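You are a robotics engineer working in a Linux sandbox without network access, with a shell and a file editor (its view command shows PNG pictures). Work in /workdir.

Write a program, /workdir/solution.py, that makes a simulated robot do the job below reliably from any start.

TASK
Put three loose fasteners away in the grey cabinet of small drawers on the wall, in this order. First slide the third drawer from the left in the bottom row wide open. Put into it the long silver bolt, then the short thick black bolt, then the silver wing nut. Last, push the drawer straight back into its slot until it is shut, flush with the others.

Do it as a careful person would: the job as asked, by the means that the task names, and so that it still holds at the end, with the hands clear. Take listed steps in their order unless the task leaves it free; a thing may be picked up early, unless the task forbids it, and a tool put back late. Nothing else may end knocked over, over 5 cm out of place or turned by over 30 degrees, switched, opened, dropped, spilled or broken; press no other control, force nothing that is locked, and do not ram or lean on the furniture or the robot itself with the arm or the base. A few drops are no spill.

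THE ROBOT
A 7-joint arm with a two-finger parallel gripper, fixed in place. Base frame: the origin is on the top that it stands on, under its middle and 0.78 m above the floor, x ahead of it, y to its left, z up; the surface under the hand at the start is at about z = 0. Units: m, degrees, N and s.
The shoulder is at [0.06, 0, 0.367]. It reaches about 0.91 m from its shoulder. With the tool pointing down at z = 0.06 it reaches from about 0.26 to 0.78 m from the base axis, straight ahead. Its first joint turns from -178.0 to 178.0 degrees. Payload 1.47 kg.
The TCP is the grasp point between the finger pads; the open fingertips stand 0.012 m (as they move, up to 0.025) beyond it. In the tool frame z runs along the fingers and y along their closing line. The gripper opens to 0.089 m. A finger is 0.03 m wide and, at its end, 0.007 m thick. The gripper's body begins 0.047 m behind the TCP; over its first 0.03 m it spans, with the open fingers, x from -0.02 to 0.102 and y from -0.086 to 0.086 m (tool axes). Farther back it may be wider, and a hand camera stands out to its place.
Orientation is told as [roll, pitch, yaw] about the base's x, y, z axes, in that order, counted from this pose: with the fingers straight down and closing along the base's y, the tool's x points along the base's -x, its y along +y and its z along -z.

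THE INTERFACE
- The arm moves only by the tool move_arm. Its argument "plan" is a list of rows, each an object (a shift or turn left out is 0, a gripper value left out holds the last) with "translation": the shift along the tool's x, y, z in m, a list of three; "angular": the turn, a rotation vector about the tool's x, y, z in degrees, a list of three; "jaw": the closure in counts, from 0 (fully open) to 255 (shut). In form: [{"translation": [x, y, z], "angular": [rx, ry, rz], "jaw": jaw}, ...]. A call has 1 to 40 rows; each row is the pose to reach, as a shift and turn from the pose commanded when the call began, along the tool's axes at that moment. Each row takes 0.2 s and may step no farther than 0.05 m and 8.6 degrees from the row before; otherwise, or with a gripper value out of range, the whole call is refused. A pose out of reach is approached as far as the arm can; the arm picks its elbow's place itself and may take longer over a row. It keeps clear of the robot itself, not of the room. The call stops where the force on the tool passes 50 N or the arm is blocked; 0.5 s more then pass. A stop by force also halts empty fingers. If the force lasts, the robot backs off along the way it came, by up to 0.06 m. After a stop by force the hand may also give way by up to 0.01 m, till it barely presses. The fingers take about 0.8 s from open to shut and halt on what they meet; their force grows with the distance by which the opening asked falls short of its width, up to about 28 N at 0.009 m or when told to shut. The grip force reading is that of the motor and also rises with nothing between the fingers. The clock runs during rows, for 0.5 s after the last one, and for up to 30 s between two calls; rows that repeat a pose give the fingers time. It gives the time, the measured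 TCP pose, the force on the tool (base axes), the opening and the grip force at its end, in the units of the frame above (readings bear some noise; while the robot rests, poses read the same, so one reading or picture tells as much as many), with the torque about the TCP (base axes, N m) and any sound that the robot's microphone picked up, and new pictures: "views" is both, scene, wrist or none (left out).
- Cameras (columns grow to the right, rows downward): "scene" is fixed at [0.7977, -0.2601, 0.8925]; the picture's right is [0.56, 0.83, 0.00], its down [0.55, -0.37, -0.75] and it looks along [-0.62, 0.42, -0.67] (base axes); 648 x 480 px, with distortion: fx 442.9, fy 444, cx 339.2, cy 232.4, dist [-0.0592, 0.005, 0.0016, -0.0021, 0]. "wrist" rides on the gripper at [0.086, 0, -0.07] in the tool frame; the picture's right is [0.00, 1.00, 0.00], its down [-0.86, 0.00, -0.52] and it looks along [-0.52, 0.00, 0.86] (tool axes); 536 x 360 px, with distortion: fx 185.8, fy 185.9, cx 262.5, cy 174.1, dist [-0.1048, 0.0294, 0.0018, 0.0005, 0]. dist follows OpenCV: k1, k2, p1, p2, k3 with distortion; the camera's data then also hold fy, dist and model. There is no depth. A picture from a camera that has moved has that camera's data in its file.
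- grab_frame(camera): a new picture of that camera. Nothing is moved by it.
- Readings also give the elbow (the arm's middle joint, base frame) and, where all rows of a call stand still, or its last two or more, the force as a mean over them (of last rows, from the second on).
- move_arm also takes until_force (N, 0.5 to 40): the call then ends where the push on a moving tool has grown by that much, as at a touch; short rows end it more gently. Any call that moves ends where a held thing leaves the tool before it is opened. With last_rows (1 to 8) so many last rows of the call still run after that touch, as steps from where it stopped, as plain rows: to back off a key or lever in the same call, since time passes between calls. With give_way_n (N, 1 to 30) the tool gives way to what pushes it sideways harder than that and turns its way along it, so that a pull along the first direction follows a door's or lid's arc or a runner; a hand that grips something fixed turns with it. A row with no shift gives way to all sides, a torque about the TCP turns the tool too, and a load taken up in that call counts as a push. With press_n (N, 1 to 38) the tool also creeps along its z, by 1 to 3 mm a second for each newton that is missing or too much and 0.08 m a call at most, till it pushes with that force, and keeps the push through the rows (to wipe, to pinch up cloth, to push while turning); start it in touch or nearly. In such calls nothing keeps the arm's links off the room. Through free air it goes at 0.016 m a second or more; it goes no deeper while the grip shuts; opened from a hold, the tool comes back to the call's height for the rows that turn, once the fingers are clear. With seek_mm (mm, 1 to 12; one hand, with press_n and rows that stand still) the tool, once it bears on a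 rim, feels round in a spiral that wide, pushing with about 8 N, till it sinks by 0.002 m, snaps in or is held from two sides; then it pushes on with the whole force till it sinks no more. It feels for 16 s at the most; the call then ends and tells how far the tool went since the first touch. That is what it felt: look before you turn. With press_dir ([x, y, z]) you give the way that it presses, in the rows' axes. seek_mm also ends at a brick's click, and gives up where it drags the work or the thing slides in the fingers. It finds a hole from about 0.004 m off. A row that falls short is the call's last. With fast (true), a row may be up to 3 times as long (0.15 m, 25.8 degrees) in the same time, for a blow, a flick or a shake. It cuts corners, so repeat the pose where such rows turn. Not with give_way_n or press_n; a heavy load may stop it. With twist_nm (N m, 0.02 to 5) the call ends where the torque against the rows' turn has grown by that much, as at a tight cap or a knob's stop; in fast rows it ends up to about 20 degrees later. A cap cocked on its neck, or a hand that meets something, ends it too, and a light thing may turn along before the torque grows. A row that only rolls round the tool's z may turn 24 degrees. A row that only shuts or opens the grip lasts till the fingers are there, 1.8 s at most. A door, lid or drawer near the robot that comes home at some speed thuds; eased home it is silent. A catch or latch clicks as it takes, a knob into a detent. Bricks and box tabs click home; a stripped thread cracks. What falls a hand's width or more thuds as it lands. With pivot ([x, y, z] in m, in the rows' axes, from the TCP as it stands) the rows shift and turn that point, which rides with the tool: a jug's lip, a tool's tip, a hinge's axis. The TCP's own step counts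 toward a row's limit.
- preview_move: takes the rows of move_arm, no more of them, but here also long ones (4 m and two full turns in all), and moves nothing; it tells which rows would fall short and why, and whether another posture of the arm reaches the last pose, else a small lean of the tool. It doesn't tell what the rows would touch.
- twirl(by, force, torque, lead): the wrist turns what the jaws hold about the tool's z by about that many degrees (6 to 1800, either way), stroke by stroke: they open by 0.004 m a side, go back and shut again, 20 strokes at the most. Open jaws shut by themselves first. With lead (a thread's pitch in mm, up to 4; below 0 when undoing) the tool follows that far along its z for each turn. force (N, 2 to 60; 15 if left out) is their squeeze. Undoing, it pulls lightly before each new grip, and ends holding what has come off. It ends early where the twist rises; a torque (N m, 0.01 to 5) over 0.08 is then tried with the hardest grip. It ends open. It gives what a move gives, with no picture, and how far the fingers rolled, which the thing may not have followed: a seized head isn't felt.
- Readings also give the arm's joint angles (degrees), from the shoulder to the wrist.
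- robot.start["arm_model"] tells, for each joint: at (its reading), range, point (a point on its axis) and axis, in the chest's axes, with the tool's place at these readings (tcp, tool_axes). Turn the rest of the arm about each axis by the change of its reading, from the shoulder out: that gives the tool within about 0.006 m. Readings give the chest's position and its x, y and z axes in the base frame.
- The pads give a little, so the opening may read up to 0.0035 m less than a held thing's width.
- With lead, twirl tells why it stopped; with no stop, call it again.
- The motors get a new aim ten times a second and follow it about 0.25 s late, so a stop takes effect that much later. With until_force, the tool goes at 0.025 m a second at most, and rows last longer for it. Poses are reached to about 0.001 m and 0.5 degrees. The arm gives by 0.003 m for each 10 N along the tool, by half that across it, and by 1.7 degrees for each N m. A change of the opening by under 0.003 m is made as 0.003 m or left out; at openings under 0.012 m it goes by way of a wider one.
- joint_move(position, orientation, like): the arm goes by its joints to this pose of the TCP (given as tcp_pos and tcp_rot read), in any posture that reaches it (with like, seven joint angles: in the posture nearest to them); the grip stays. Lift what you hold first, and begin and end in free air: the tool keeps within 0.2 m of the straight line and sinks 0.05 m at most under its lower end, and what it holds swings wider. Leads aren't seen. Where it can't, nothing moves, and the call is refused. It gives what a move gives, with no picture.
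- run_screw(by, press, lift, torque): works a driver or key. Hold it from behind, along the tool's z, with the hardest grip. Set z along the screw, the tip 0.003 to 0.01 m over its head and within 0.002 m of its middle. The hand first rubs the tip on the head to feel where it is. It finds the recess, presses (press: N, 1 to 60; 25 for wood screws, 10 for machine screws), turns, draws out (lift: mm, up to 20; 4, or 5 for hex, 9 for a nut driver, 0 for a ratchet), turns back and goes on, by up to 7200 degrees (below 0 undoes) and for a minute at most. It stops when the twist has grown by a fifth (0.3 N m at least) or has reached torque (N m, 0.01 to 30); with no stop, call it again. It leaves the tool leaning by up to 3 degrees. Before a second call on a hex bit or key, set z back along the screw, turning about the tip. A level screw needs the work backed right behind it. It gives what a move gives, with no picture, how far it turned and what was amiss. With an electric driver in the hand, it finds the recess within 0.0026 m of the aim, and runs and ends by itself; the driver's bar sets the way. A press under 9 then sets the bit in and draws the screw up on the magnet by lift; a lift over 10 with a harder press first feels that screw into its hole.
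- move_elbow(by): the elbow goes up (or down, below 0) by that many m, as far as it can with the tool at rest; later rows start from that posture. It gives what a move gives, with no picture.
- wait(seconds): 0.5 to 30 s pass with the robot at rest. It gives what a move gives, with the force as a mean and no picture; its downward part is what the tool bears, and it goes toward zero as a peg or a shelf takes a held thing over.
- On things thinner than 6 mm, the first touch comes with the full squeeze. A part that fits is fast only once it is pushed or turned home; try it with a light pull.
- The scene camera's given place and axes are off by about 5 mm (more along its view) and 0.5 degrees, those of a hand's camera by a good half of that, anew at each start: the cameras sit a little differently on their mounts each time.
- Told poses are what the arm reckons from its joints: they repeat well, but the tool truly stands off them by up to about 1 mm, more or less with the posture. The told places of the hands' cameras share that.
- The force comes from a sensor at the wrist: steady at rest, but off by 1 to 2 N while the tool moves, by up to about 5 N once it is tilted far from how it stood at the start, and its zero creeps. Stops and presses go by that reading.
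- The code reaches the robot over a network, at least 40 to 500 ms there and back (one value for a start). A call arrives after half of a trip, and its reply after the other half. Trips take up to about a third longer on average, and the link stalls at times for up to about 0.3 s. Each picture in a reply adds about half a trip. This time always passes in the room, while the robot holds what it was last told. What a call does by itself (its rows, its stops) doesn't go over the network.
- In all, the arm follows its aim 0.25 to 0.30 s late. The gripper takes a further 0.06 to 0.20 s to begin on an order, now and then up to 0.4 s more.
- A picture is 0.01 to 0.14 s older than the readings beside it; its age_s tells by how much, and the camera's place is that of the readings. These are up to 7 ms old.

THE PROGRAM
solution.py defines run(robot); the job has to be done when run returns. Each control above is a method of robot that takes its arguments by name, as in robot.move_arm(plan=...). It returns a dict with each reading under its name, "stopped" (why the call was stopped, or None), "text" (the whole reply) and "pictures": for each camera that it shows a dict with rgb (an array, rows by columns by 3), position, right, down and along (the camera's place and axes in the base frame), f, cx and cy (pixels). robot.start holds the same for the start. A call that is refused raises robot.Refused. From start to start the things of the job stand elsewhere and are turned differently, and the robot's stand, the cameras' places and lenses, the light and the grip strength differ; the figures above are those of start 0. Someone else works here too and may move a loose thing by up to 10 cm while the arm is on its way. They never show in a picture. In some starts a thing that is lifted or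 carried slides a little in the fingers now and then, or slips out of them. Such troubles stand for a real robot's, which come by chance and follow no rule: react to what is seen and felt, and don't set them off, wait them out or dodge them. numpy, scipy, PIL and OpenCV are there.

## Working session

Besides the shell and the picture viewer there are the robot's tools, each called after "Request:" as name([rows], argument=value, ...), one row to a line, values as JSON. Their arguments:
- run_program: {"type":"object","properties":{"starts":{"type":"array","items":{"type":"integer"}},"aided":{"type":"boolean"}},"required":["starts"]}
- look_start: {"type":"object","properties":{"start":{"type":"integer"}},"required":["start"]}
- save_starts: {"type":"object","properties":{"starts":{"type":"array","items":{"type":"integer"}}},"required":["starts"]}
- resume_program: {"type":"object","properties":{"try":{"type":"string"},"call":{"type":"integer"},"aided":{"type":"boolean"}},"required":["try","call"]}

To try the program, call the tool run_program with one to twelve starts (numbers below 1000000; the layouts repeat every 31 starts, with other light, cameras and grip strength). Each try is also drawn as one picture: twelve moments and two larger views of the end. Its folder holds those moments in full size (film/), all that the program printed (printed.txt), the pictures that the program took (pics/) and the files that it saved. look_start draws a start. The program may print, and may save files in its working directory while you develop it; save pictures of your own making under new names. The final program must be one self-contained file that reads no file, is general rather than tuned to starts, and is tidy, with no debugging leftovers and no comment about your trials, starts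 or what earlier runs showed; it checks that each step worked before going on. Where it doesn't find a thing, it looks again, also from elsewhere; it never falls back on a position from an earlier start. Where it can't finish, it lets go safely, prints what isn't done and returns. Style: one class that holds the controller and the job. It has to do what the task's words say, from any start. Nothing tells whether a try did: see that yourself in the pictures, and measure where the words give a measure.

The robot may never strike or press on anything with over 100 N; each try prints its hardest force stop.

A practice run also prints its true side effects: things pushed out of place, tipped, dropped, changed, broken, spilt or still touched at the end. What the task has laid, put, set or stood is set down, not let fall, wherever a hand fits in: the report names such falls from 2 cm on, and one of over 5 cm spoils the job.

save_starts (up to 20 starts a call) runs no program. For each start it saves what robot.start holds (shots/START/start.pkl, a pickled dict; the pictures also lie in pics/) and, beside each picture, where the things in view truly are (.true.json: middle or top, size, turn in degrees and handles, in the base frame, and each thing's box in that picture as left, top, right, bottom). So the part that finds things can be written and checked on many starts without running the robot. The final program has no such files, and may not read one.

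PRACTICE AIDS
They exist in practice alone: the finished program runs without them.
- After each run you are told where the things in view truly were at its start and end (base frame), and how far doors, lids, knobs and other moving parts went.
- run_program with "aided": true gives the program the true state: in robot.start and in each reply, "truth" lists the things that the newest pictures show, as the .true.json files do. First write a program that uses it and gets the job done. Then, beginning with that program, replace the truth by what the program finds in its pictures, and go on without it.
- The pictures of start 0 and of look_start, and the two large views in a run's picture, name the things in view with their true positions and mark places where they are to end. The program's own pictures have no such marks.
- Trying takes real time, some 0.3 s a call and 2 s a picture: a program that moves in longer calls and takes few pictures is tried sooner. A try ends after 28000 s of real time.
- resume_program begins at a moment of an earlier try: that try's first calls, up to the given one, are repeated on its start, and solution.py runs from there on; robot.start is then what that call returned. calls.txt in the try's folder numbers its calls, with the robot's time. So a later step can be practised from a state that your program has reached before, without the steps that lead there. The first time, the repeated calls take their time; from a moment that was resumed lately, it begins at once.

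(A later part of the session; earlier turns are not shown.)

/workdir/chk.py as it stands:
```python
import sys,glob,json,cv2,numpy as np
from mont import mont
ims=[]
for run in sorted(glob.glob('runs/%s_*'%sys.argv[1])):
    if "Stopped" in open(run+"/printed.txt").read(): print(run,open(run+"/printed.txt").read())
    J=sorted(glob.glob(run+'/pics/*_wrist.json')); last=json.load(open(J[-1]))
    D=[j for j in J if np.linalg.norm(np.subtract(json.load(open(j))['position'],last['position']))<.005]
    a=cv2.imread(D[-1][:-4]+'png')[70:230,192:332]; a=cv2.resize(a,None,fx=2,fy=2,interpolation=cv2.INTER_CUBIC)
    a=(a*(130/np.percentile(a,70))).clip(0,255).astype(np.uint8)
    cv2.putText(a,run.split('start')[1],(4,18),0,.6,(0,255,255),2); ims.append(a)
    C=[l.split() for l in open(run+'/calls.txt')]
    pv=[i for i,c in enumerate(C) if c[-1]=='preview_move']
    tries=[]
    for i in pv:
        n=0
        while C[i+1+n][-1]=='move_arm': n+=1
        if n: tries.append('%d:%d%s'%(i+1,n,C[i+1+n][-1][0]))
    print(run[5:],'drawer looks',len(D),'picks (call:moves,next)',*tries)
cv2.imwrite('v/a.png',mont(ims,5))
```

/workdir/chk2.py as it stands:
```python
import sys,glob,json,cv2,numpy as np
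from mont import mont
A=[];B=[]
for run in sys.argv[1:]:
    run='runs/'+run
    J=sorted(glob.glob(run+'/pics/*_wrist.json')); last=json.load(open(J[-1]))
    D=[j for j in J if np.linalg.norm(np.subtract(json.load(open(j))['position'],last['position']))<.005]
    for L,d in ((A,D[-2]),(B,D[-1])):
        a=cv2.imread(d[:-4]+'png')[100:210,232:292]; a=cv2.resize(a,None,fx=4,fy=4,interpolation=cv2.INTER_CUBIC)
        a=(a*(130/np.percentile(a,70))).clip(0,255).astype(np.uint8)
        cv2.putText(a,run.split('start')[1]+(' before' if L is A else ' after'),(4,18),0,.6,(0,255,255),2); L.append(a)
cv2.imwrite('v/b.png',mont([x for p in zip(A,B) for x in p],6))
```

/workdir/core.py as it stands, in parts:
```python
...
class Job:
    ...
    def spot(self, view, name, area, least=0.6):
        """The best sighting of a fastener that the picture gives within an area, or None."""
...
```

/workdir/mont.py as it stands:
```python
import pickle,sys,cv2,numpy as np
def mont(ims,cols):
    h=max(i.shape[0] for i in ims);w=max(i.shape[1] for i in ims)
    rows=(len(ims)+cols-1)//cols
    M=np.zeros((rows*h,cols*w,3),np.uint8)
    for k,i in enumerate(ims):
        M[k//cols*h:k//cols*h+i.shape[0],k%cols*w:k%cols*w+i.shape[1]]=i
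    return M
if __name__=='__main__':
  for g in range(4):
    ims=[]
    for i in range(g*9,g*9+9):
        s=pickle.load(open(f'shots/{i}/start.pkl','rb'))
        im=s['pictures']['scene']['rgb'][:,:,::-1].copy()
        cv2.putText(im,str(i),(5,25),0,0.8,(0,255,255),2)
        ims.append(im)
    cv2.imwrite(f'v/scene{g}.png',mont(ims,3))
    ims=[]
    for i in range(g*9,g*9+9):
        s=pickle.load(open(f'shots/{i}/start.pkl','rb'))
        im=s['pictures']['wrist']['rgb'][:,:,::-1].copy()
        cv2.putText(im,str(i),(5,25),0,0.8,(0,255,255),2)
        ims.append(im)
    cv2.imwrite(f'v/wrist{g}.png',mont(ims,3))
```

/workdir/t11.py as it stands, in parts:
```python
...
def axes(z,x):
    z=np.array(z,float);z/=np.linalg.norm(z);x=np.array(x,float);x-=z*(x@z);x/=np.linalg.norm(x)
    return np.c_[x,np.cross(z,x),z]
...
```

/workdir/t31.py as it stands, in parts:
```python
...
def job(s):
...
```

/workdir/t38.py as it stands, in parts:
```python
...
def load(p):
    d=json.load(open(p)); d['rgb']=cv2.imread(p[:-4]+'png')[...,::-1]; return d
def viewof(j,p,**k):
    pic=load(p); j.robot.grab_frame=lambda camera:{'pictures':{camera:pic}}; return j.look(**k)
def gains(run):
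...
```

```bash
cd /workdir && cat runs/025_*/printed.txt; python3 chk.py 02[45]; python3 - <<'EOF'
import glob,os
from t38 import gains
for run in sorted(glob.glob('runs/02[45]_*')): print(run[9:],gains(run)[1:],end='; ')
EOF
```

```text
024_start80 drawer looks 4 picks (call:moves,next) 41:13g 64:13g 85:13g
024_start90 drawer looks 4 picks (call:moves,next) 41:13g 62:13g 83:13g
025_start126 drawer looks 4 picks (call:moves,next) 35:13g 56:13g 77:13g
025_start129 drawer looks 4 picks (call:moves,next) 38:13g 59:13g 80:13g
025_start131 drawer looks 4 picks (call:moves,next) 35:13g 56:13g 77:8j 90:13g
025_start132 drawer looks 4 picks (call:moves,next) 35:13g 56:13g 77:8j 90:13g
025_start133 drawer looks 4 picks (call:moves,next) 35:13g 56:13g 77:8j 90:13g
025_start134 drawer looks 4 picks (call:moves,next) 38:13g 59:13g 80:13g
025_start135 drawer looks 4 picks (call:moves,next) 35:11g 54:13g 75:13g
025_start136 drawer looks 4 picks (call:moves,next) 35:13g 56:13g 77:8j 90:8j 113:12g
025_start141 drawer looks 4 picks (call:moves,next) 35:13g 56:13g 77:13g
025_start143 drawer looks 4 picks (call:moves,next) 38:8j 51:13g 72:13g 93:13g
025_start147 drawer looks 4 picks (call:moves,next) 38:13g 59:13g 80:13g
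025_start152 drawer looks 4 picks (call:moves,next) 43:13g 64:13g 85:13g
start80 [452, 894, 513]; start90 [588, 717, 809]; start126 [363, 572, 428]; start129 [539, 815, 803]; start131 [566, 832, 622]; start132 [429, 771, 477]; start133 [563, 709, 321]; start134 [529, 706, 828]; start135 [522, 973, 437]; start136 [487, 835, 574]; start141 [528, 493, 608]; start143 [417, 797, 384]; start147 [507, 947, 490]; start152 [592, 828, 410]; 
```

View /workdir/v/a.png

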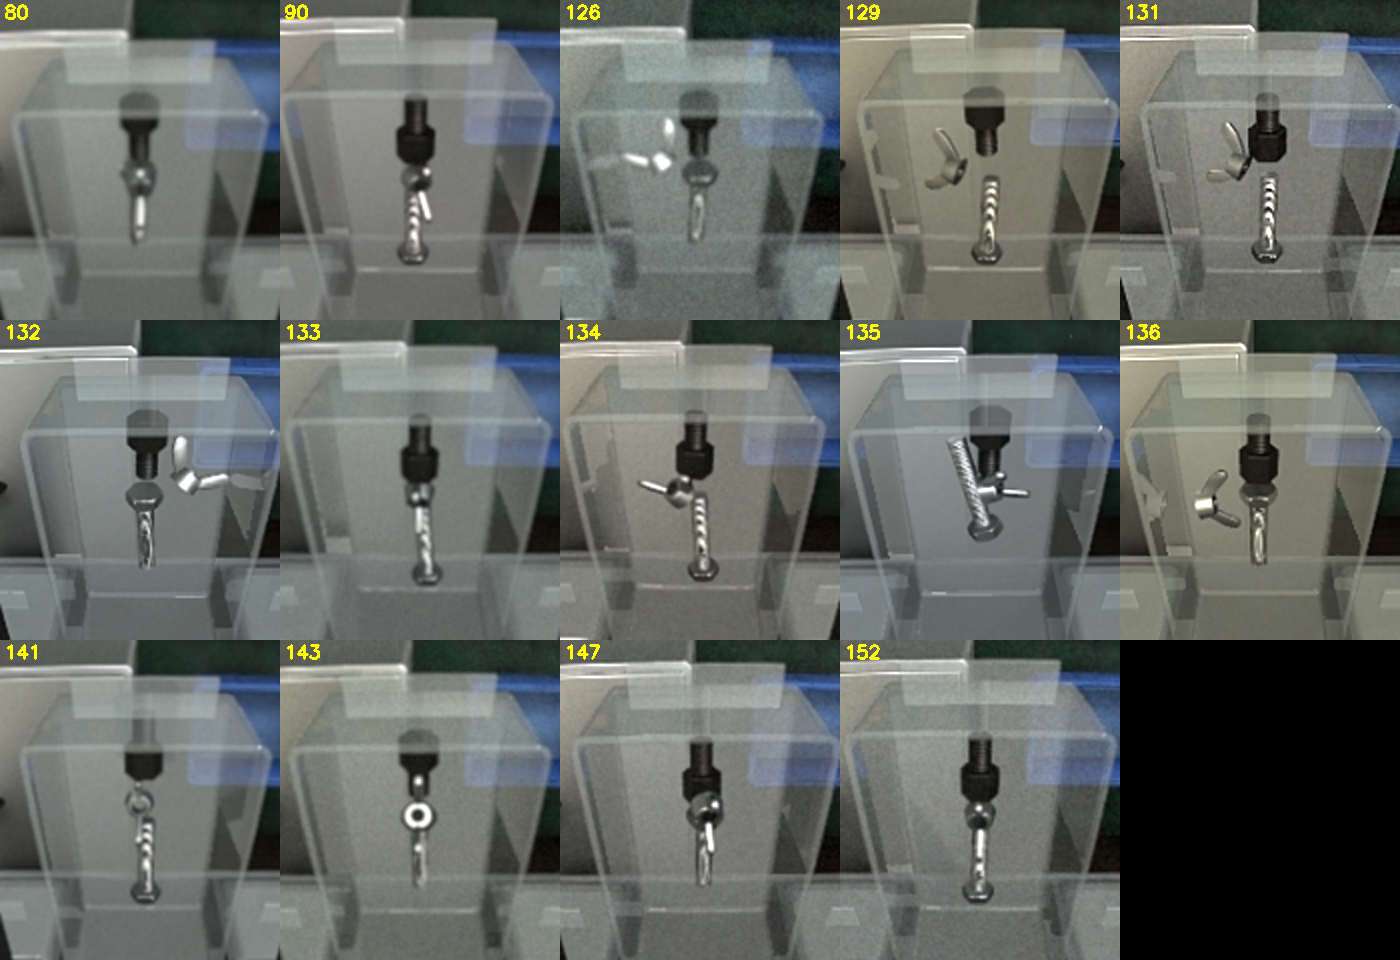

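```bash
cd /workdir && python3 chk2.py 024_start80 025_start133 025_start135; python3 - <<'EOF'
from t38 import *
for s,a,b in ((131,77,103),(132,77,103),(133,77,103),(135,35,50),(136,77,126),(143,38,64)):
    C=[l.split() for l in open(f'runs/025_start{s}/calls.txt')]
    print(s,' '.join('%s:%.1f%s'%(C[i][0],float(C[i][1])-float(C[i-1][1]),C[i][-1][0]) for i in range(a-1,b)))
for s,name in ((131,'wing nut'),(132,'wing nut'),(133,'wing nut'),(136,'wing nut'),(143,'long bolt')):
    j=job(s%31); J=sorted(glob.glob(f'runs/025_start{s}/pics/*_wrist.json'))
    cam=lambda p:j.axes.T@(np.array(json.load(open(p))['position'])-j.origin)
    D=[i for i,p in enumerate(J) if np.linalg.norm(cam(p)-[0,-.182,.401])<.012]
    part=J[D[2]+1:D[3]] if name=='wing nut' else J[D[0]+4:D[1]]
    j.loose=[name] if name=='wing nut' else list(core.FASTENERS)
    for p in part:
        v=viewof(j,p,hide_fingers=True); r=j.spot(v,name,core.CLEAR_STRIP)
        print(s,p[-14:-11],'cam',v['place'],r and (round(float(r.score),2),(r.place*1e3).round(),round(np.degrees(r.heading))))
EOF
```

```text
131 77:0.5p 78:2.3m 79:5.0m 80:3.0m 81:1.5m 82:1.3m 83:1.3m 84:2.3m 85:1.9m 86:1.8j 87:0.2g 88:3.1j 89:0.2g 90:0.5p 91:1.6m 92:4.9m 93:3.0m 94:1.5m 95:1.3m 96:2.3m 97:3.7m 98:2.3m 99:4.1m 100:1.6m 101:1.1m 102:2.7m 103:2.1m
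132 77:0.8p 78:1.6m 79:4.8m 80:3.2m 81:1.6m 82:1.5m 83:1.7m 84:2.4m 85:1.6m 86:2.8j 87:0.3g 88:3.8j 89:0.3g 90:0.8p 91:1.7m 92:4.8m 93:3.1m 94:1.7m 95:1.4m 96:2.4m 97:3.9m 98:2.4m 99:4.3m 100:1.6m 101:1.2m 102:2.9m 103:1.6m
133 77:0.6p 78:1.4m 79:4.8m 80:2.8m 81:1.4m 82:1.4m 83:1.5m 84:2.2m 85:1.4m 86:1.9j 87:0.0g 88:2.3j 89:0.1g 90:0.5p 91:1.4m 92:4.8m 93:2.9m 94:1.4m 95:1.2m 96:2.2m 97:3.7m 98:2.2m 99:4.0m 100:1.7m 101:1.0m 102:2.6m 103:1.4m
135 35:1.9p 36:1.4m 37:4.8m 38:2.9m 39:1.5m 40:1.4m 41:2.2m 42:3.3m 43:2.2m 44:1.7m 45:1.9m 46:1.6m 47:0.1g 48:2.3m 49:0.9m 50:1.3j
136 77:0.7p 78:1.5m 79:5.7m 80:2.9m 81:1.5m 82:1.3m 83:1.3m 84:2.3m 85:1.5m 86:2.4j 87:0.2g 88:3.3j 89:0.2g 90:0.6p 91:1.5m 92:4.9m 93:3.1m 94:1.5m 95:1.3m 96:2.3m 97:2.5m 98:1.7m 99:2.3j 100:0.2g 101:3.4j 102:0.2g 103:2.9j 104:0.1g 105:1.3m 106:2.1j 107:0.2g 108:3.2j 109:0.2g 110:2.8j 111:0.2g 112:3.4j 113:0.3p 114:1.7m 115:4.7m 116:2.8m 117:1.5m 118:1.5m 119:3.3m 120:2.9m 121:2.3m 122:3.8m 123:1.7m 124:2.9m 125:1.5m 126:0.1g
143 38:1.7p 39:1.4m 40:4.9m 41:2.8m 42:1.5m 43:1.4m 44:1.5m 45:2.2m 46:1.6m 47:1.5j 48:0.0g 49:3.3j 50:0.1g 51:1.2p 52:1.4m 53:4.9m 54:2.9m 55:1.5m 56:1.2m 57:2.3m 58:3.8m 59:2.2m 60:4.7m 61:2.1m 62:1.3m 63:3.0m 64:1.7m
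131 095 cam [ 0.08 -0.58  0.32] (0.73, array([ 257., -509.,    0.]), 138)
131 097 cam [ 0.321 -0.565  0.219] (0.84, array([ 258., -510.,    0.]), 138)
131 110 cam [ 0.08  -0.582  0.319] (0.74, array([ 295., -427.,    0.]), 144)
131 113 cam [ 0.365 -0.477  0.219] (0.85, array([ 297., -428.,    0.]), 141)
132 095 cam [ 0.079 -0.583  0.319] (0.85, array([ 225., -600.,    0.]), 168)
132 098 cam [ 0.309 -0.619  0.219] (0.87, array([ 228., -603.,    0.]), 168)
132 111 cam [ 0.079 -0.582  0.318] (0.88, array([ 166., -535.,    0.]), 171)
132 113 cam [ 0.252 -0.554  0.218] (0.89, array([ 170., -538.,    0.]), 168)
133 095 cam [ 0.079 -0.583  0.318] (0.91, array([ 236., -589.,    0.]), 120)
133 098 cam [ 0.278 -0.665  0.219] (0.91, array([ 235., -587.,    0.]), 120)
133 111 cam [ 0.079 -0.581  0.318] (0.91, array([ 152., -552.,    0.]), 120)
133 113 cam [ 0.194 -0.628  0.218] (0.91, array([ 151., -550.,    0.]), 120)
136 096 cam [ 0.079 -0.58   0.319] (0.78, array([ 196., -612.,    0.]), 159)
136 098 cam [ 0.268 -0.638  0.219] (0.83, array([ 196., -610.,    0.]), 156)
136 112 cam [ 0.079 -0.581  0.319] (0.78, array([ 270., -569.,    0.]), 153)
136 114 cam [ 0.331 -0.607  0.225] (0.84, array([ 270., -567.,    0.]), 153)
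136 127 cam [ 0.08 -0.58  0.32] None
136 129 cam [ 0.24  -0.563  0.267] None
136 132 cam [-0.082 -0.561  0.269] None
136 135 cam [-0.061 -0.413  0.319] None
136 137 cam [ 0.139 -0.412  0.319] None
136 139 cam [ 0.08  -0.58   0.318] None
143 045 cam [ 0.081 -0.581  0.319] (0.93, array([ 185., -599.,    0.]), 105)
143 048 cam [ 0.207 -0.679  0.218] (0.87, array([ 183., -597.,    0.]), 105)
143 062 cam [ 0.081 -0.58   0.32 ] (0.95, array([ 231., -564.,    0.]), 105)
143 064 cam [ 0.253 -0.644  0.22 ] (0.85, array([ 230., -562.,    0.]), 102)
```

View /workdir/v/b.png

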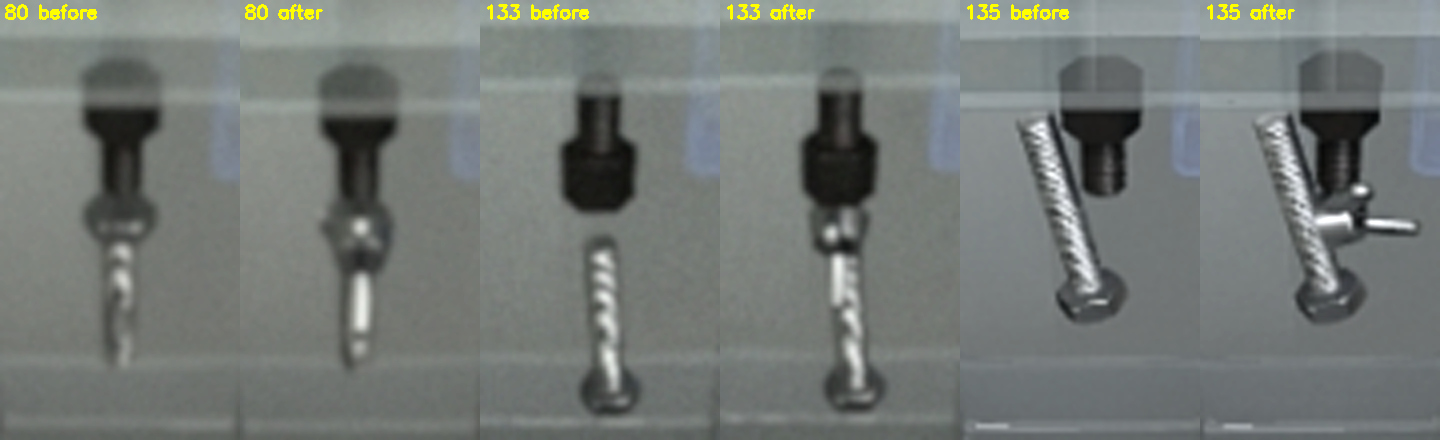

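```bash
cd /workdir && cat > solution.py <<'EOF'
def run(robot):
    print({k: robot.start.get(k) for k in ('time_s','tcp_pos','tcp_rot','width','gripper_force','contact_force','stopped')})
    print(robot.start.get('text','')[:700])
EOF
```

```text
(no output)
```

Request:
resume_program(try="025_start135", call=44)

```text
start 135: the program ran to its end; ended at 97 s after 0 calls; force stops 0; side effects: none; picture: runs/026_start135/film.png
truly, at the start (base frame, m): bottom third small parts cabinet drawer middle [0.418, 0.551, 0.249], slid to 0.0 (shut 0.0, open 0.125); bolt middle [0.342, 0.0, 0.009], turned -39.0 degrees; black bolt middle [0.495, 0.106, 0.008], turned 136.0 degrees; wing nut middle [0.426, -0.058, 0.01], turned -155.0 degrees
truly, at the end (base frame, m): bottom third small parts cabinet drawer middle [0.418, 0.427, 0.249], slid to 0.1237 (shut 0.0, open 0.125); bolt middle [0.42, 0.41, 0.237], turned -79.0 degrees; bottom third small parts cabinet drawer inside top [0.418, 0.429, 0.232], turned 0.0 degrees; black bolt middle [0.495, 0.106, 0.008], turned 136.0 degrees; wing nut middle [0.426, -0.058, 0.01], turned -155.0 degrees; third third small parts cabinet drawer middle [0.418, 0.551, 0.322], slid to 0.0 (shut 0.0, open 0.125); second third small parts cabinet drawer middle [0.418, 0.551, 0.395], slid to 0.0 (shut 0.0, open 0.125); third second small parts cabinet drawer middle [0.321, 0.551, 0.322], slid to 0.0 (shut 0.0, open 0.125); third right small parts cabinet drawer middle [0.515, 0.551, 0.322], slid to 0.0 (shut 0.0, open 0.125); bottom second small parts cabinet drawer middle [0.321, 0.551, 0.249], slid to 0.0 (shut 0.0, open 0.125); bottom right small parts cabinet drawer middle [0.515, 0.551, 0.249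], slid to 0.0 (shut 0.0, open 0.125); second second small parts cabinet drawer middle [0.321, 0.551, 0.395], slid to 0.0 (shut 0.0, open 0.125); second right small parts cabinet drawer middle [0.515, 0.551, 0.395], slid to 0.0 (shut 0.0, open 0.125); bath lid middle [0.56, 0.442, 0.196], turned 0.0 degrees; top third small parts cabinet drawer middle [0.418, 0.551, 0.468], slid to 0.0 (shut 0.0, open 0.125); top second small parts cabinet drawer middle [0.321, 0.551, 0.468], slid to 0.0 (shut 0.0, open 0.125)
truly, parts that move: bottom third small parts cabinet drawer slides from 0 (shut) to 125 (open) mm: 0 at the start, 0 to 124.5 on the way, 123.7 at the end; top second small parts cabinet drawer slides from 0 (shut) to 125 (open) mm: 0 at the start, 0 to 0 on the way, 0 at the end; top left small parts cabinet drawer slides from 0 (shut) to 125 (open) mm: 0 at the start, 0 to 0 on the way, 0 at the end; top third small parts cabinet drawer slides from 0 (shut) to 125 (open) mm: 0 at the start, 0 to 0 on the way, 0 at the end; second second small parts cabinet drawer slides from 0 (shut) to 125 (open) mm: 0 at the start, 0 to 0 on the way, 0 at the end; second left small parts cabinet drawer slides from 0 (shut) to 125 (open) mm: 0 at the start, 0 to 0 on the way, 0 at the end; second third small parts cabinet drawer slides from 0 (shut) to 125 (open) mm: 0 at the start, 0 to 0 on the way, 0 at the end; top right small parts cabinet drawer slides from 0 (shut) to 125 (open) mm: 0 at the start, 0 to 0 on the way, 0 at the end
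{'time_s': 97.0, 'tcp_pos': [0.4184, 0.406, 0.3192], 'tcp_rot': [-0.1, -15.7, 90.0], 'width': 0.0, 'gripper_force': 22.0, 'contact_force': [-0.3, -0.1, 0.1], 'stopped': 'stopped in row 6: the held thing left the tool; the commanded pose is now the measured one'}
time_s: 97.0
tcp_pos: [0.4184, 0.406, 0.3192]
tcp_rot: [-0.1, -15.7, 90.0]
contact_force: [-0.3, -0.1, 0.1]
torque: [0.02, -0.04, -0.01]
width: 0.0
gripper_force: 22.0
joint angles: [13.7, 7.5, 32.5, 114.4, 9.2, 48.3, 130.1]
elbow: [0.1329, 0.0471, 0.652]
joints allow a turn about the tool's z of: [40.0, -350.0]
chest position: [0.0001, -0.0001, 0.367]
chest axes: [[1.0, 0.0, 0.0], [0.0, 1.0, 0.0], [0.0, 0.0, 1.0]]
stopped in row 6: the held thing left the tool; the commanded pose is now the measured one
```

```bash
cd /workdir && cp core.py solution.py && d=$(ls -d runs/* | tail -1) && echo $d && cat $d/printed.txt
```

```text
runs/026_start135
{'time_s': 97.0, 'tcp_pos': [0.4184, 0.406, 0.3192], 'tcp_rot': [-0.1, -15.7, 90.0], 'width': 0.0, 'gripper_force': 22.0, 'contact_force': [-0.3, -0.1, 0.1], 'stopped': 'stopped in row 6: the held thing left the tool; the commanded pose is now the measured one'}
time_s: 97.0
tcp_pos: [0.4184, 0.406, 0.3192]
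tcp_rot: [-0.1, -15.7, 90.0]
contact_force: [-0.3, -0.1, 0.1]
torque: [0.02, -0.04, -0.01]
width: 0.0
gripper_force: 22.0
joint angles: [13.7, 7.5, 32.5, 114.4, 9.2, 48.3, 130.1]
elbow: [0.1329, 0.0471, 0.652]
joints allow a turn about the tool's z of: [40.0, -350.0]
chest position: [0.0001, -0.0001, 0.367]
chest axes: [[1.0, 0.0, 0.0], [0.0, 1.0, 0.0], [0.0, 0.0, 1.0]]
stopped in row 6: the held thing left the tool; the commanded pose is now the measured one
```

```bash
cd /workdir && cmp core.py solution.py && cmp solution.py runs/025_start152/solution.py && echo same
```

```text
same
```

Request:
run_program(starts=[155,156,158,159,161,168,169,170,171,173,179,180])

```text
start 155: the program ran to its end; ended at 246 s after 112 calls; force stops 0; side effects: none; picture: runs/027_start155/film.png
truly, at the start (base frame, m): bottom third small parts cabinet drawer middle [0.318, 0.551, 0.249], slid to 0.0 (shut 0.0, open 0.125); bolt middle [0.405, 0.072, 0.009], turned -149.0 degrees; black bolt middle [0.231, 0.014, 0.008], turned 52.0 degrees; wing nut middle [0.394, -0.115, 0.01], turned -32.0 degrees; top second small parts cabinet drawer middle [0.221, 0.551, 0.468], slid to 0.0 (shut 0.0, open 0.125); top third small parts cabinet drawer middle [0.318, 0.551, 0.468], slid to 0.0 (shut 0.0, open 0.125); top left small parts cabinet drawer middle [0.124, 0.551, 0.468], slid to 0.0 (shut 0.0, open 0.125); second second small parts cabinet drawer middle [0.221, 0.551, 0.395], slid to 0.0 (shut 0.0, open 0.125); second third small parts cabinet drawer middle [0.318, 0.551, 0.395], slid to 0.0 (shut 0.0, open 0.125); second left small parts cabinet drawer middle [0.124, 0.551, 0.395], slid to 0.0 (shut 0.0, open 0.125); top right small parts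 cabinet drawer middle [0.415, 0.551, 0.468], slid to 0.0 (shut 0.0, open 0.125); third second small parts cabinet drawer middle [0.221, 0.551, 0.322], slid to 0.0 (shut 0.0, open 0.125); second right small parts cabinet drawer middle [0.415, 0.551, 0.395], slid to 0.0 (shut 0.0, open 0.125); third third small parts cabinet drawer middle [0.318, 0.551, 0.322], slid to 0.0 (shut 0.0, open 0.125); third left small parts cabinet drawer middle [0.124, 0.551, 0.322], slid to 0.0 (shut 0.0, open 0.125); third right small parts cabinet drawer middle [0.415, 0.551, 0.322], slid to 0.0 (shut 0.0, open 0.125)
truly, at the end (base frame, m): bottom third small parts cabinet drawer middle [0.318, 0.551, 0.249], slid to 0.0 (shut 0.0, open 0.125); black bolt middle [0.323, 0.509, 0.24], turned 88.0 degrees; wing nut middle [0.317, 0.535, 0.241], turned -119.0 degrees; second third small parts cabinet drawer middle [0.318, 0.551, 0.395], slid to 0.0 (shut 0.0, open 0.125); third third small parts cabinet drawer middle [0.318, 0.551, 0.322], slid to 0.0 (shut 0.0, open 0.125); bath lid middle [0.46, 0.442, 0.196], turned 0.0 degrees; second right small parts cabinet drawer middle [0.415, 0.551, 0.395], slid to 0.0 (shut 0.0, open 0.125); second second small parts cabinet drawer middle [0.221, 0.551, 0.395], slid to 0.0 (shut 0.0, open 0.125); third right small parts cabinet drawer middle [0.415, 0.551, 0.322], slid to 0.0 (shut 0.0, open 0.125); third second small parts cabinet drawer middle [0.221, 0.551, 0.322], slid to 0.0 (shut 0.0, open 0.125); top third small parts cabinet drawer middle [0.318, 0.551, 0.468], slid to 0.0 (shut 0.0, open 0.125); top right small parts cabinet drawer middle [0.415, 0.551, 0.468], slid to 0.0 (shut 0.0, open 0.125); top second small parts cabinet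 drawer middle [0.221, 0.551, 0.468], slid to 0.0 (shut 0.0, open 0.125); bottom right small parts cabinet drawer middle [0.415, 0.551, 0.249], slid to 0.0 (shut 0.0, open 0.125); bottom second small parts cabinet drawer middle [0.221, 0.551, 0.249], slid to 0.0 (shut 0.0, open 0.125); second left small parts cabinet drawer middle [0.124, 0.551, 0.395], slid to 0.0 (shut 0.0, open 0.125)
truly, parts that move: bottom third small parts cabinet drawer slides from 0 (shut) to 125 (open) mm: 0 at the start, 0 to 124.8 on the way, 0 at the end; top second small parts cabinet drawer slides from 0 (shut) to 125 (open) mm: 0 at the start, 0 to 0 on the way, 0 at the end; top third small parts cabinet drawer slides from 0 (shut) to 125 (open) mm: 0 at the start, 0 to 0 on the way, 0 at the end; top left small parts cabinet drawer slides from 0 (shut) to 125 (open) mm: 0 at the start, 0 to 0 on the way, 0 at the end; second second small parts cabinet drawer slides from 0 (shut) to 125 (open) mm: 0 at the start, 0 to 0 on the way, 0 at the end; second third small parts cabinet drawer slides from 0 (shut) to 125 (open) mm: 0 at the start, 0 to 0 on the way, 0 at the end; second left small parts cabinet drawer slides from 0 (shut) to 125 (open) mm: 0 at the start, 0 to 0 on the way, 0 at the end; top right small parts cabinet drawer slides from 0 (shut) to 125 (open) mm: 0 at the start, 0 to 0 on the way, 0 at the end

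start 156: the program ran to its end; ended at 211 s after 97 calls; force stops 0; side effects: none; picture: runs/027_start156/film.png
truly, at the start (base frame, m): bottom third small parts cabinet drawer middle [0.756, 0.094, 0.249], slid to 0.0 (shut 0.0, open 0.125); bolt middle [0.294, -0.351, 0.009], turned -171.0 degrees; black bolt middle [0.467, -0.317, 0.008], turned 55.0 degrees; wing nut middle [0.514, -0.402, 0.01], turned -52.0 degrees; drill lever middle [0.34, 0.135, 0.263], turned to -0.0 degrees (shut 0.0, open 72.0)
truly, at the end (base frame, m): bottom third small parts cabinet drawer middle [0.756, 0.094, 0.249], slid to 0.0 (shut 0.0, open 0.125); bottom third small parts cabinet drawer inside top [0.757, 0.095, 0.232], turned -45.0 degrees; black bolt middle [0.726, 0.065, 0.24], turned 45.0 degrees; wing nut middle [0.762, 0.074, 0.237], turned -151.0 degrees; second third small parts cabinet drawer middle [0.756, 0.094, 0.395], slid to 0.0 (shut 0.0, open 0.125); third third small parts cabinet drawer middle [0.756, 0.094, 0.322], slid to 0.0 (shut 0.0, open 0.125); bath lid middle [0.779, -0.083, 0.196], turned -45.0 degrees; second second small parts cabinet drawer middle [0.688, 0.162, 0.395], slid to 0.0 (shut 0.0, open 0.125); second right small parts cabinet drawer middle [0.825, 0.025, 0.395], slid to 0.0 (shut 0.0, open 0.125); third second small parts cabinet drawer middle [0.688, 0.162, 0.322], slid to 0.0 (shut 0.0, open 0.125); third right small parts cabinet drawer middle [0.825, 0.025, 0.322], slid to 0.0 (shut 0.0, open 0.125); top third small parts cabinet drawer middle [0.756, 0.094, 0.468], slid to 0.0 (shut 0.0, open 0.125); top second small parts cabinet drawer middle [0.688, 0.162, 0.468], slid to 0.0 (shut 0.0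, open 0.125); top right small parts cabinet drawer middle [0.825, 0.025, 0.468], slid to 0.0 (shut 0.0, open 0.125); bottom second small parts cabinet drawer middle [0.688, 0.162, 0.249], slid to 0.0 (shut 0.0, open 0.125); bottom right small parts cabinet drawer middle [0.825, 0.025, 0.249], slid to 0.0 (shut 0.0, open 0.125)
truly, parts that move: bottom third small parts cabinet drawer slides from 0 (shut) to 125 (open) mm: 0 at the start, 0 to 124.8 on the way, 0 at the end; drill lever turns from 0 (shut) to 72 (open) degrees: -0 at the start, -0 to -0 on the way, -0 at the end; top left small parts cabinet drawer slides from 0 (shut) to 125 (open) mm: 0 at the start, 0 to 0 on the way, 0 at the end; top second small parts cabinet drawer slides from 0 (shut) to 125 (open) mm: 0 at the start, 0 to 0 on the way, 0 at the end; top third small parts cabinet drawer slides from 0 (shut) to 125 (open) mm: 0 at the start, 0 to 0 on the way, 0 at the end; second left small parts cabinet drawer slides from 0 (shut) to 125 (open) mm: 0 at the start, 0 to 0 on the way, 0 at the end; second second small parts cabinet drawer slides from 0 (shut) to 125 (open) mm: 0 at the start, 0 to 0 on the way, 0 at the end; second third small parts cabinet drawer slides from 0 (shut) to 125 (open) mm: 0 at the start, 0 to 0 on the way, 0 at the end

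start 158: the program ran to its end; ended at 116 s after 63 calls; force stops 0; side effects: hex bolt on the floor; picture: runs/027_start158/film.png
truly, at the start (base frame, m): bottom third small parts cabinet drawer middle [0.269, 0.601, 0.249], slid to 0.0 (shut 0.0, open 0.125); bolt middle [0.224, -0.07, 0.009], turned -152.0 degrees; black bolt middle [0.481, 0.02, 0.008], turned 134.0 degrees; wing nut middle [0.633, 0.066, 0.01], turned 7.0 degrees; top left small parts cabinet drawer middle [0.075, 0.601, 0.468], slid to 0.0 (shut 0.0, open 0.125); top second small parts cabinet drawer middle [0.171, 0.601, 0.468], slid to 0.0 (shut 0.0, open 0.125); second left small parts cabinet drawer middle [0.075, 0.601, 0.395], slid to 0.0 (shut 0.0, open 0.125); second second small parts cabinet drawer middle [0.171, 0.601, 0.395], slid to 0.0 (shut 0.0, open 0.125); top third small parts cabinet drawer middle [0.269, 0.601, 0.468], slid to 0.0 (shut 0.0, open 0.125); third left small parts cabinet drawer middle [0.075, 0.601, 0.322], slid to 0.0 (shut 0.0, open 0.125); second third small parts cabinet drawer middle [0.269, 0.601, 0.395], slid to 0.0 (shut 0.0, open 0.125); third second small parts cabinet drawer middle [0.171, 0.601, 0.322], slid to 0.0 (shut 0.0, open 0.125); third third small parts cabinet drawer middle [0.269, 0.601, 0.322], slid to 0.0 (shut 0.0, open 0.125); top right small parts cabinet drawer middle [0.366, 0.601, 0.468], slid to 0.0 (shut 0.0, open 0.125); bottom left small parts cabinet drawer middle [0.075, 0.601, 0.249], slid to 0.0 (shut 0.0, open 0.125); bottom second small parts cabinet drawer middle [0.171, 0.601, 0.249], slid to 0.0 (shut 0.0, open 0.125)
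truly, at the end (base frame, m): bottom third small parts cabinet drawer middle [0.269, 0.476, 0.249], slid to 0.1248 (shut 0.0, open 0.125); bottom third small parts cabinet drawer inside top [0.269, 0.478, 0.232], turned 0.0 degrees; black bolt middle [0.481, 0.02, 0.008], turned 134.0 degrees; wing nut middle [0.633, 0.066, 0.01], turned 7.0 degrees; digital scale tare button middle [0.23, 0.209, 0.019], slid to -0.0 (shut 0.0, open 0.002); steel gear middle [0.315, 0.23, 0.009], turned 0.0 degrees; job card middle [0.435, 0.205, 0.001], turned -6.0 degrees; brass pulley middle [0.315, 0.3, 0.011], turned 0.0 degrees; inspection stamp middle [0.39, 0.32, 0.031], turned 23.0 degrees; measuring jug middle [0.612, 0.221, 0.065], turned -50.0 degrees; ink pad middle [0.485, 0.325, 0.008], turned 0.0 degrees; digital scale middle [0.175, 0.295, 0.009], turned 0.0 degrees; ultrasonic bath timer knob middle [0.444, 0.396, 0.032], turned to 0.0 degrees (shut 0.0, open 270.0)
truly, parts that move: bottom third small parts cabinet drawer slides from 0 (shut) to 125 (open) mm: 0 at the start, 0 to 124.8 on the way, 124.8 at the end; top left small parts cabinet drawer slides from 0 (shut) to 125 (open) mm: 0 at the start, 0 to 0 on the way, 0 at the end; top second small parts cabinet drawer slides from 0 (shut) to 125 (open) mm: 0 at the start, 0 to 0 on the way, 0 at the end; second left small parts cabinet drawer slides from 0 (shut) to 125 (open) mm: 0 at the start, 0 to 0 on the way, 0 at the end; second second small parts cabinet drawer slides from 0 (shut) to 125 (open) mm: 0 at the start, 0 to 0 on the way, 0 at the end; top third small parts cabinet drawer slides from 0 (shut) to 125 (open) mm: 0 at the start, 0 to 0 on the way, 0 at the end; third left small parts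 cabinet drawer slides from 0 (shut) to 125 (open) mm: 0 at the start, 0 to 0 on the way, 0 at the end; second third small parts cabinet drawer slides from 0 (shut) to 125 (open) mm: 0 at the start, 0 to 0 on the way, 0 at the end
Stopped: the long bolt was not found. Not done: put away the long bolt, put away the black bolt, put away the wing nut, shut the drawer.

start 159: the program ran to its end; ended at 229 s after 113 calls; force stops 0; side effects: none; picture: runs/027_start159/film.png
truly, at the start (base frame, m): bottom third small parts cabinet drawer middle [0.756, 0.094, 0.249], slid to 0.0 (shut 0.0, open 0.125); bolt middle [0.32, -0.375, 0.009], turned -20.0 degrees; bottom third small parts cabinet drawer inside top [0.757, 0.095, 0.232], turned -45.0 degrees; black bolt middle [0.512, -0.528, 0.008], turned -7.0 degrees; wing nut middle [0.537, -0.384, 0.01], turned -39.0 degrees; drill lever middle [0.34, 0.135, 0.263], turned to -0.0 degrees (shut 0.0, open 72.0); top left small parts cabinet drawer middle [0.619, 0.231, 0.468], slid to 0.0 (shut 0.0, open 0.125); top second small parts cabinet drawer middle [0.688, 0.162, 0.468], slid to 0.0 (shut 0.0, open 0.125); second left small parts cabinet drawer middle [0.619, 0.231, 0.395], slid to 0.0 (shut 0.0, open 0.125); second second small parts cabinet drawer middle [0.688, 0.162, 0.395], slid to 0.0 (shut 0.0, open 0.125); top third small parts cabinet drawer middle [0.756, 0.094, 0.468], slid to 0.0 (shut 0.0, open 0.125); drill switch middle [0.31, 0.169, 0.192], turned to 0.0 degrees (shut 0.0, open 24.0); second third small parts cabinet drawer middle [0.756, 0.094, 0.395], slid to 0.0 (shut 0.0, open 0.125); third left small parts cabinet drawer middle [0.619, 0.231, 0.322], slid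 to 0.0 (shut 0.0, open 0.125); third second small parts cabinet drawer middle [0.688, 0.162, 0.322], slid to 0.0 (shut 0.0, open 0.125)
truly, at the end (base frame, m): bottom third small parts cabinet drawer middle [0.756, 0.094, 0.249], slid to 0.0 (shut 0.0, open 0.125); bottom third small parts cabinet drawer inside top [0.757, 0.095, 0.232], turned -45.0 degrees; black bolt middle [0.734, 0.071, 0.24], turned 46.0 degrees; second third small parts cabinet drawer middle [0.756, 0.094, 0.395], slid to 0.0 (shut 0.0, open 0.125); third third small parts cabinet drawer middle [0.756, 0.094, 0.322], slid to 0.0 (shut 0.0, open 0.125); bath lid middle [0.779, -0.083, 0.196], turned -45.0 degrees; second right small parts cabinet drawer middle [0.825, 0.025, 0.395], slid to 0.0 (shut 0.0, open 0.125); second second small parts cabinet drawer middle [0.688, 0.162, 0.395], slid to 0.0 (shut 0.0, open 0.125); third right small parts cabinet drawer middle [0.825, 0.025, 0.322], slid to 0.0 (shut 0.0, open 0.125); third second small parts cabinet drawer middle [0.688, 0.162, 0.322], slid to 0.0 (shut 0.0, open 0.125); top third small parts cabinet drawer middle [0.756, 0.094, 0.468], slid to 0.0 (shut 0.0, open 0.125); top right small parts cabinet drawer middle [0.825, 0.025, 0.468], slid to 0.0 (shut 0.0, open 0.125); top second small parts cabinet drawer middle [0.688, 0.162, 0.468], slid to 0.0 (shut 0.0, open 0.125); bottom right small parts cabinet drawer middle [0.825, 0.025, 0.249], slid to 0.0 (shut 0.0, open 0.125); bottom second small parts cabinet drawer middle [0.688, 0.162, 0.249], slid to 0.0 (shut 0.0, open 0.125); second left small parts cabinet drawer middle [0.619, 0.231, 0.395], slid to 0.0 (shut 0.0, open 0.125)
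truly, parts that move: bottom third small parts cabinet drawer slides from 0 (shut) to 125 (open) mm: 0 at the start, 0 to 124.8 on the way, 0 at the end; drill lever turns from 0 (shut) to 72 (open) degrees: -0 at the start, -0 to -0 on the way, -0 at the end; top left small parts cabinet drawer slides from 0 (shut) to 125 (open) mm: 0 at the start, 0 to 0 on the way, 0 at the end; top second small parts cabinet drawer slides from 0 (shut) to 125 (open) mm: 0 at the start, 0 to 0 on the way, 0 at the end; second left small parts cabinet drawer slides from 0 (shut) to 125 (open) mm: 0 at the start, 0 to 0 on the way, 0 at the end; second second small parts cabinet drawer slides from 0 (shut) to 125 (open) mm: 0 at the start, 0 to 0 on the way, 0 at the end; top third small parts cabinet drawer slides from 0 (shut) to 125 (open) mm: 0 at the start, 0 to 0 on the way, 0 at the end; drill switch turns from 0 (shut) to 24 (open) degrees: 0 at the start, 0 to 0 on the way, 0 at the end

start 161: the program ran to its end; ended at 206 s after 100 calls; force stops 0; side effects: none; picture: runs/027_start161/film.png
truly, at the start (base frame, m): bottom third small parts cabinet drawer middle [-0.058, 0.792, 0.249], slid to 0.0 (shut 0.0, open 0.125); bolt middle [0.526, 0.458, 0.009], turned 63.0 degrees; black bolt middle [0.234, 0.353, 0.008], turned 28.0 degrees; wing nut middle [0.505, 0.529, 0.01], turned -102.0 degrees
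truly, at the end (base frame, m): bottom third small parts cabinet drawer middle [-0.058, 0.792, 0.249], slid to 0.0 (shut 0.0, open 0.125); black bolt middle [-0.032, 0.766, 0.24], turned -45.0 degrees; second third small parts cabinet drawer middle [-0.058, 0.792, 0.395], slid to 0.0 (shut 0.0, open 0.125); third third small parts cabinet drawer middle [-0.058, 0.792, 0.322], slid to 0.0 (shut 0.0, open 0.125); bath lid middle [0.119, 0.815, 0.196], turned 45.0 degrees; second right small parts cabinet drawer middle [0.011, 0.86, 0.395], slid to 0.0 (shut 0.0, open 0.125); second second small parts cabinet drawer middle [-0.127, 0.723, 0.395], slid to 0.0 (shut 0.0, open 0.125); third right small parts cabinet drawer middle [0.011, 0.86, 0.322], slid to 0.0 (shut 0.0, open 0.125); third second small parts cabinet drawer middle [-0.127, 0.723, 0.322], slid to 0.0 (shut 0.0, open 0.125); top third small parts cabinet drawer middle [-0.058, 0.792, 0.468], slid to 0.0 (shut 0.0, open 0.125); top right small parts cabinet drawer middle [0.011, 0.86, 0.468], slid to 0.0 (shut 0.0, open 0.125); top second small parts cabinet drawer middle [-0.127, 0.723, 0.468], slid to 0.0 (shut 0.0, open 0.125); bottom right small parts cabinet drawer middle [0.011, 0.86, 0.249], slid to 0.0 (shut 0.0, open 0.125); bottom second small parts cabinet drawer middle [-0.127, 0.723, 0.249], slid to 0.0 (shut 0.0, open 0.125); second left small parts cabinet drawer middle [-0.195, 0.654, 0.395], slid to 0.0 (shut 0.0, open 0.125); third left small parts cabinet drawer middle [-0.195, 0.654, 0.322], slid to 0.0 (shut 0.0, open 0.125)
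truly, parts that move: bottom third small parts cabinet drawer slides from 0 (shut) to 125 (open) mm: 0 at the start, 0 to 124.8 on the way, 0 at the end; top left small parts cabinet drawer slides from 0 (shut) to 125 (open) mm: 0 at the start, 0 to 0 on the way, 0 at the end; top second small parts cabinet drawer slides from 0 (shut) to 125 (open) mm: 0 at the start, 0 to 0 on the way, 0 at the end; drill lever turns from 0 (shut) to 72 (open) degrees: -0 at the start, -0 to -0 on the way, -0 at the end; second left small parts cabinet drawer slides from 0 (shut) to 125 (open) mm: 0 at the start, 0 to 0 on the way, 0 at the end; second second small parts cabinet drawer slides from 0 (shut) to 125 (open) mm: 0 at the start, 0 to 0 on the way, 0 at the end; top third small parts cabinet drawer slides from 0 (shut) to 125 (open) mm: 0 at the start, 0 to 0 on the way, 0 at the end; third left small parts cabinet drawer slides from 0 (shut) to 125 (open) mm: 0 at the start, 0 to 0 on the way, 0 at the end

start 168: the program ran to its end; ended at 202 s after 97 calls; force stops 0; side effects: none; picture: runs/027_start168/film.png
truly, at the start (base frame, m): bottom third small parts cabinet drawer middle [0.756, 0.094, 0.249], slid to 0.0 (shut 0.0, open 0.125); bolt middle [0.262, -0.235, 0.009], turned 131.0 degrees; black bolt middle [0.256, -0.302, 0.008], turned 177.0 degrees; wing nut middle [0.354, -0.458, 0.01], turned 142.0 degrees
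truly, at the end (base frame, m): bottom third small parts cabinet drawer middle [0.756, 0.094, 0.249], slid to 0.0 (shut 0.0, open 0.125); bottom third small parts cabinet drawer inside top [0.757, 0.095, 0.232], turned -45.0 degrees; black bolt middle [0.731, 0.069, 0.24], turned -135.0 degrees; second third small parts cabinet drawer middle [0.756, 0.094, 0.395], slid to 0.0 (shut 0.0, open 0.125); third third small parts cabinet drawer middle [0.756, 0.094, 0.322], slid to 0.0 (shut 0.0, open 0.125); bath lid middle [0.779, -0.083, 0.196], turned -45.0 degrees; second right small parts cabinet drawer middle [0.825, 0.025, 0.395], slid to 0.0 (shut 0.0, open 0.125); second second small parts cabinet drawer middle [0.688, 0.162, 0.395], slid to 0.0 (shut 0.0, open 0.125); third right small parts cabinet drawer middle [0.825, 0.025, 0.322], slid to 0.0 (shut 0.0, open 0.125); third second small parts cabinet drawer middle [0.688, 0.162, 0.322], slid to 0.0 (shut 0.0, open 0.125); top third small parts cabinet drawer middle [0.756, 0.094, 0.468], slid to 0.0 (shut 0.0, open 0.125); top right small parts cabinet drawer middle [0.825, 0.025, 0.468], slid to 0.0 (shut 0.0, open 0.125); top second small parts cabinet drawer middle [0.688, 0.162, 0.468], slid to 0.0 (shut 0.0, open 0.125); bottom right small parts cabinet drawer middle [0.825, 0.025, 0.249], slid to 0.0 (shut 0.0, open 0.125); bottom second small parts cabinet drawer middle [0.688, 0.162, 0.249], slid to 0.0 (shut 0.0, open 0.125); second left small parts cabinet drawer middle [0.619, 0.231, 0.395], slid to 0.0 (shut 0.0, open 0.125)
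truly, parts that move: bottom third small parts cabinet drawer slides from 0 (shut) to 125 (open) mm: 0 at the start, 0 to 124.8 on the way, 0 at the end; top second small parts cabinet drawer slides from 0 (shut) to 125 (open) mm: 0 at the start, 0 to 0 on the way, 0 at the end; top left small parts cabinet drawer slides from 0 (shut) to 125 (open) mm: 0 at the start, 0 to 0 on the way, 0 at the end; top third small parts cabinet drawer slides from 0 (shut) to 125 (open) mm: 0 at the start, 0 to 0 on the way, 0 at the end; second second small parts cabinet drawer slides from 0 (shut) to 125 (open) mm: 0 at the start, 0 to 0 on the way, 0 at the end; second left small parts cabinet drawer slides from 0 (shut) to 125 (open) mm: 0 at the start, 0 to 0 on the way, 0 at the end; second third small parts cabinet drawer slides from 0 (shut) to 125 (open) mm: 0 at the start, 0 to 0 on the way, 0 at the end; top right small parts cabinet drawer slides from 0 (shut) to 125 (open) mm: 0 at the start, 0 to 0 on the way, 0 at the end

start 169: the program ran to its end; ended at 234 s after 100 calls; force stops 0; side effects: none; picture: runs/027_start169/film.png
truly, at the start (base frame, m): bottom third small parts cabinet drawer middle [0.792, 0.059, 0.249], slid to 0.0 (shut 0.0, open 0.125); bolt middle [0.274, -0.155, 0.009], turned -15.0 degrees; black bolt middle [0.504, -0.514, 0.008], turned -52.0 degrees; wing nut middle [0.464, -0.448, 0.01], turned -107.0 degrees; drill lever middle [0.375, 0.099, 0.263], turned to -0.0 degrees (shut 0.0, open 72.0); top left small parts cabinet drawer middle [0.654, 0.196, 0.468], slid to 0.0 (shut 0.0, open 0.125); top second small parts cabinet drawer middle [0.723, 0.127, 0.468], slid to 0.0 (shut 0.0, open 0.125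); second left small parts cabinet drawer middle [0.654, 0.196, 0.395], slid to 0.0 (shut 0.0, open 0.125); second second small parts cabinet drawer middle [0.723, 0.127, 0.395], slid to 0.0 (shut 0.0, open 0.125); drill switch middle [0.346, 0.134, 0.192], turned to 0.0 degrees (shut 0.0, open 24.0); third left small parts cabinet drawer middle [0.654, 0.196, 0.322], slid to 0.0 (shut 0.0, open 0.125); top third small parts cabinet drawer middle [0.792, 0.059, 0.468], slid to 0.0 (shut 0.0, open 0.125); third second small parts cabinet drawer middle [0.723, 0.127, 0.322], slid to 0.0 (shut 0.0, open 0.125); drill quill middle [0.368, 0.156, 0.168], slid to -0.0 (shut 0.0, open 0.036); second third small parts cabinet drawer middle [0.792, 0.059, 0.395], slid to 0.0 (shut 0.0, open 0.125)
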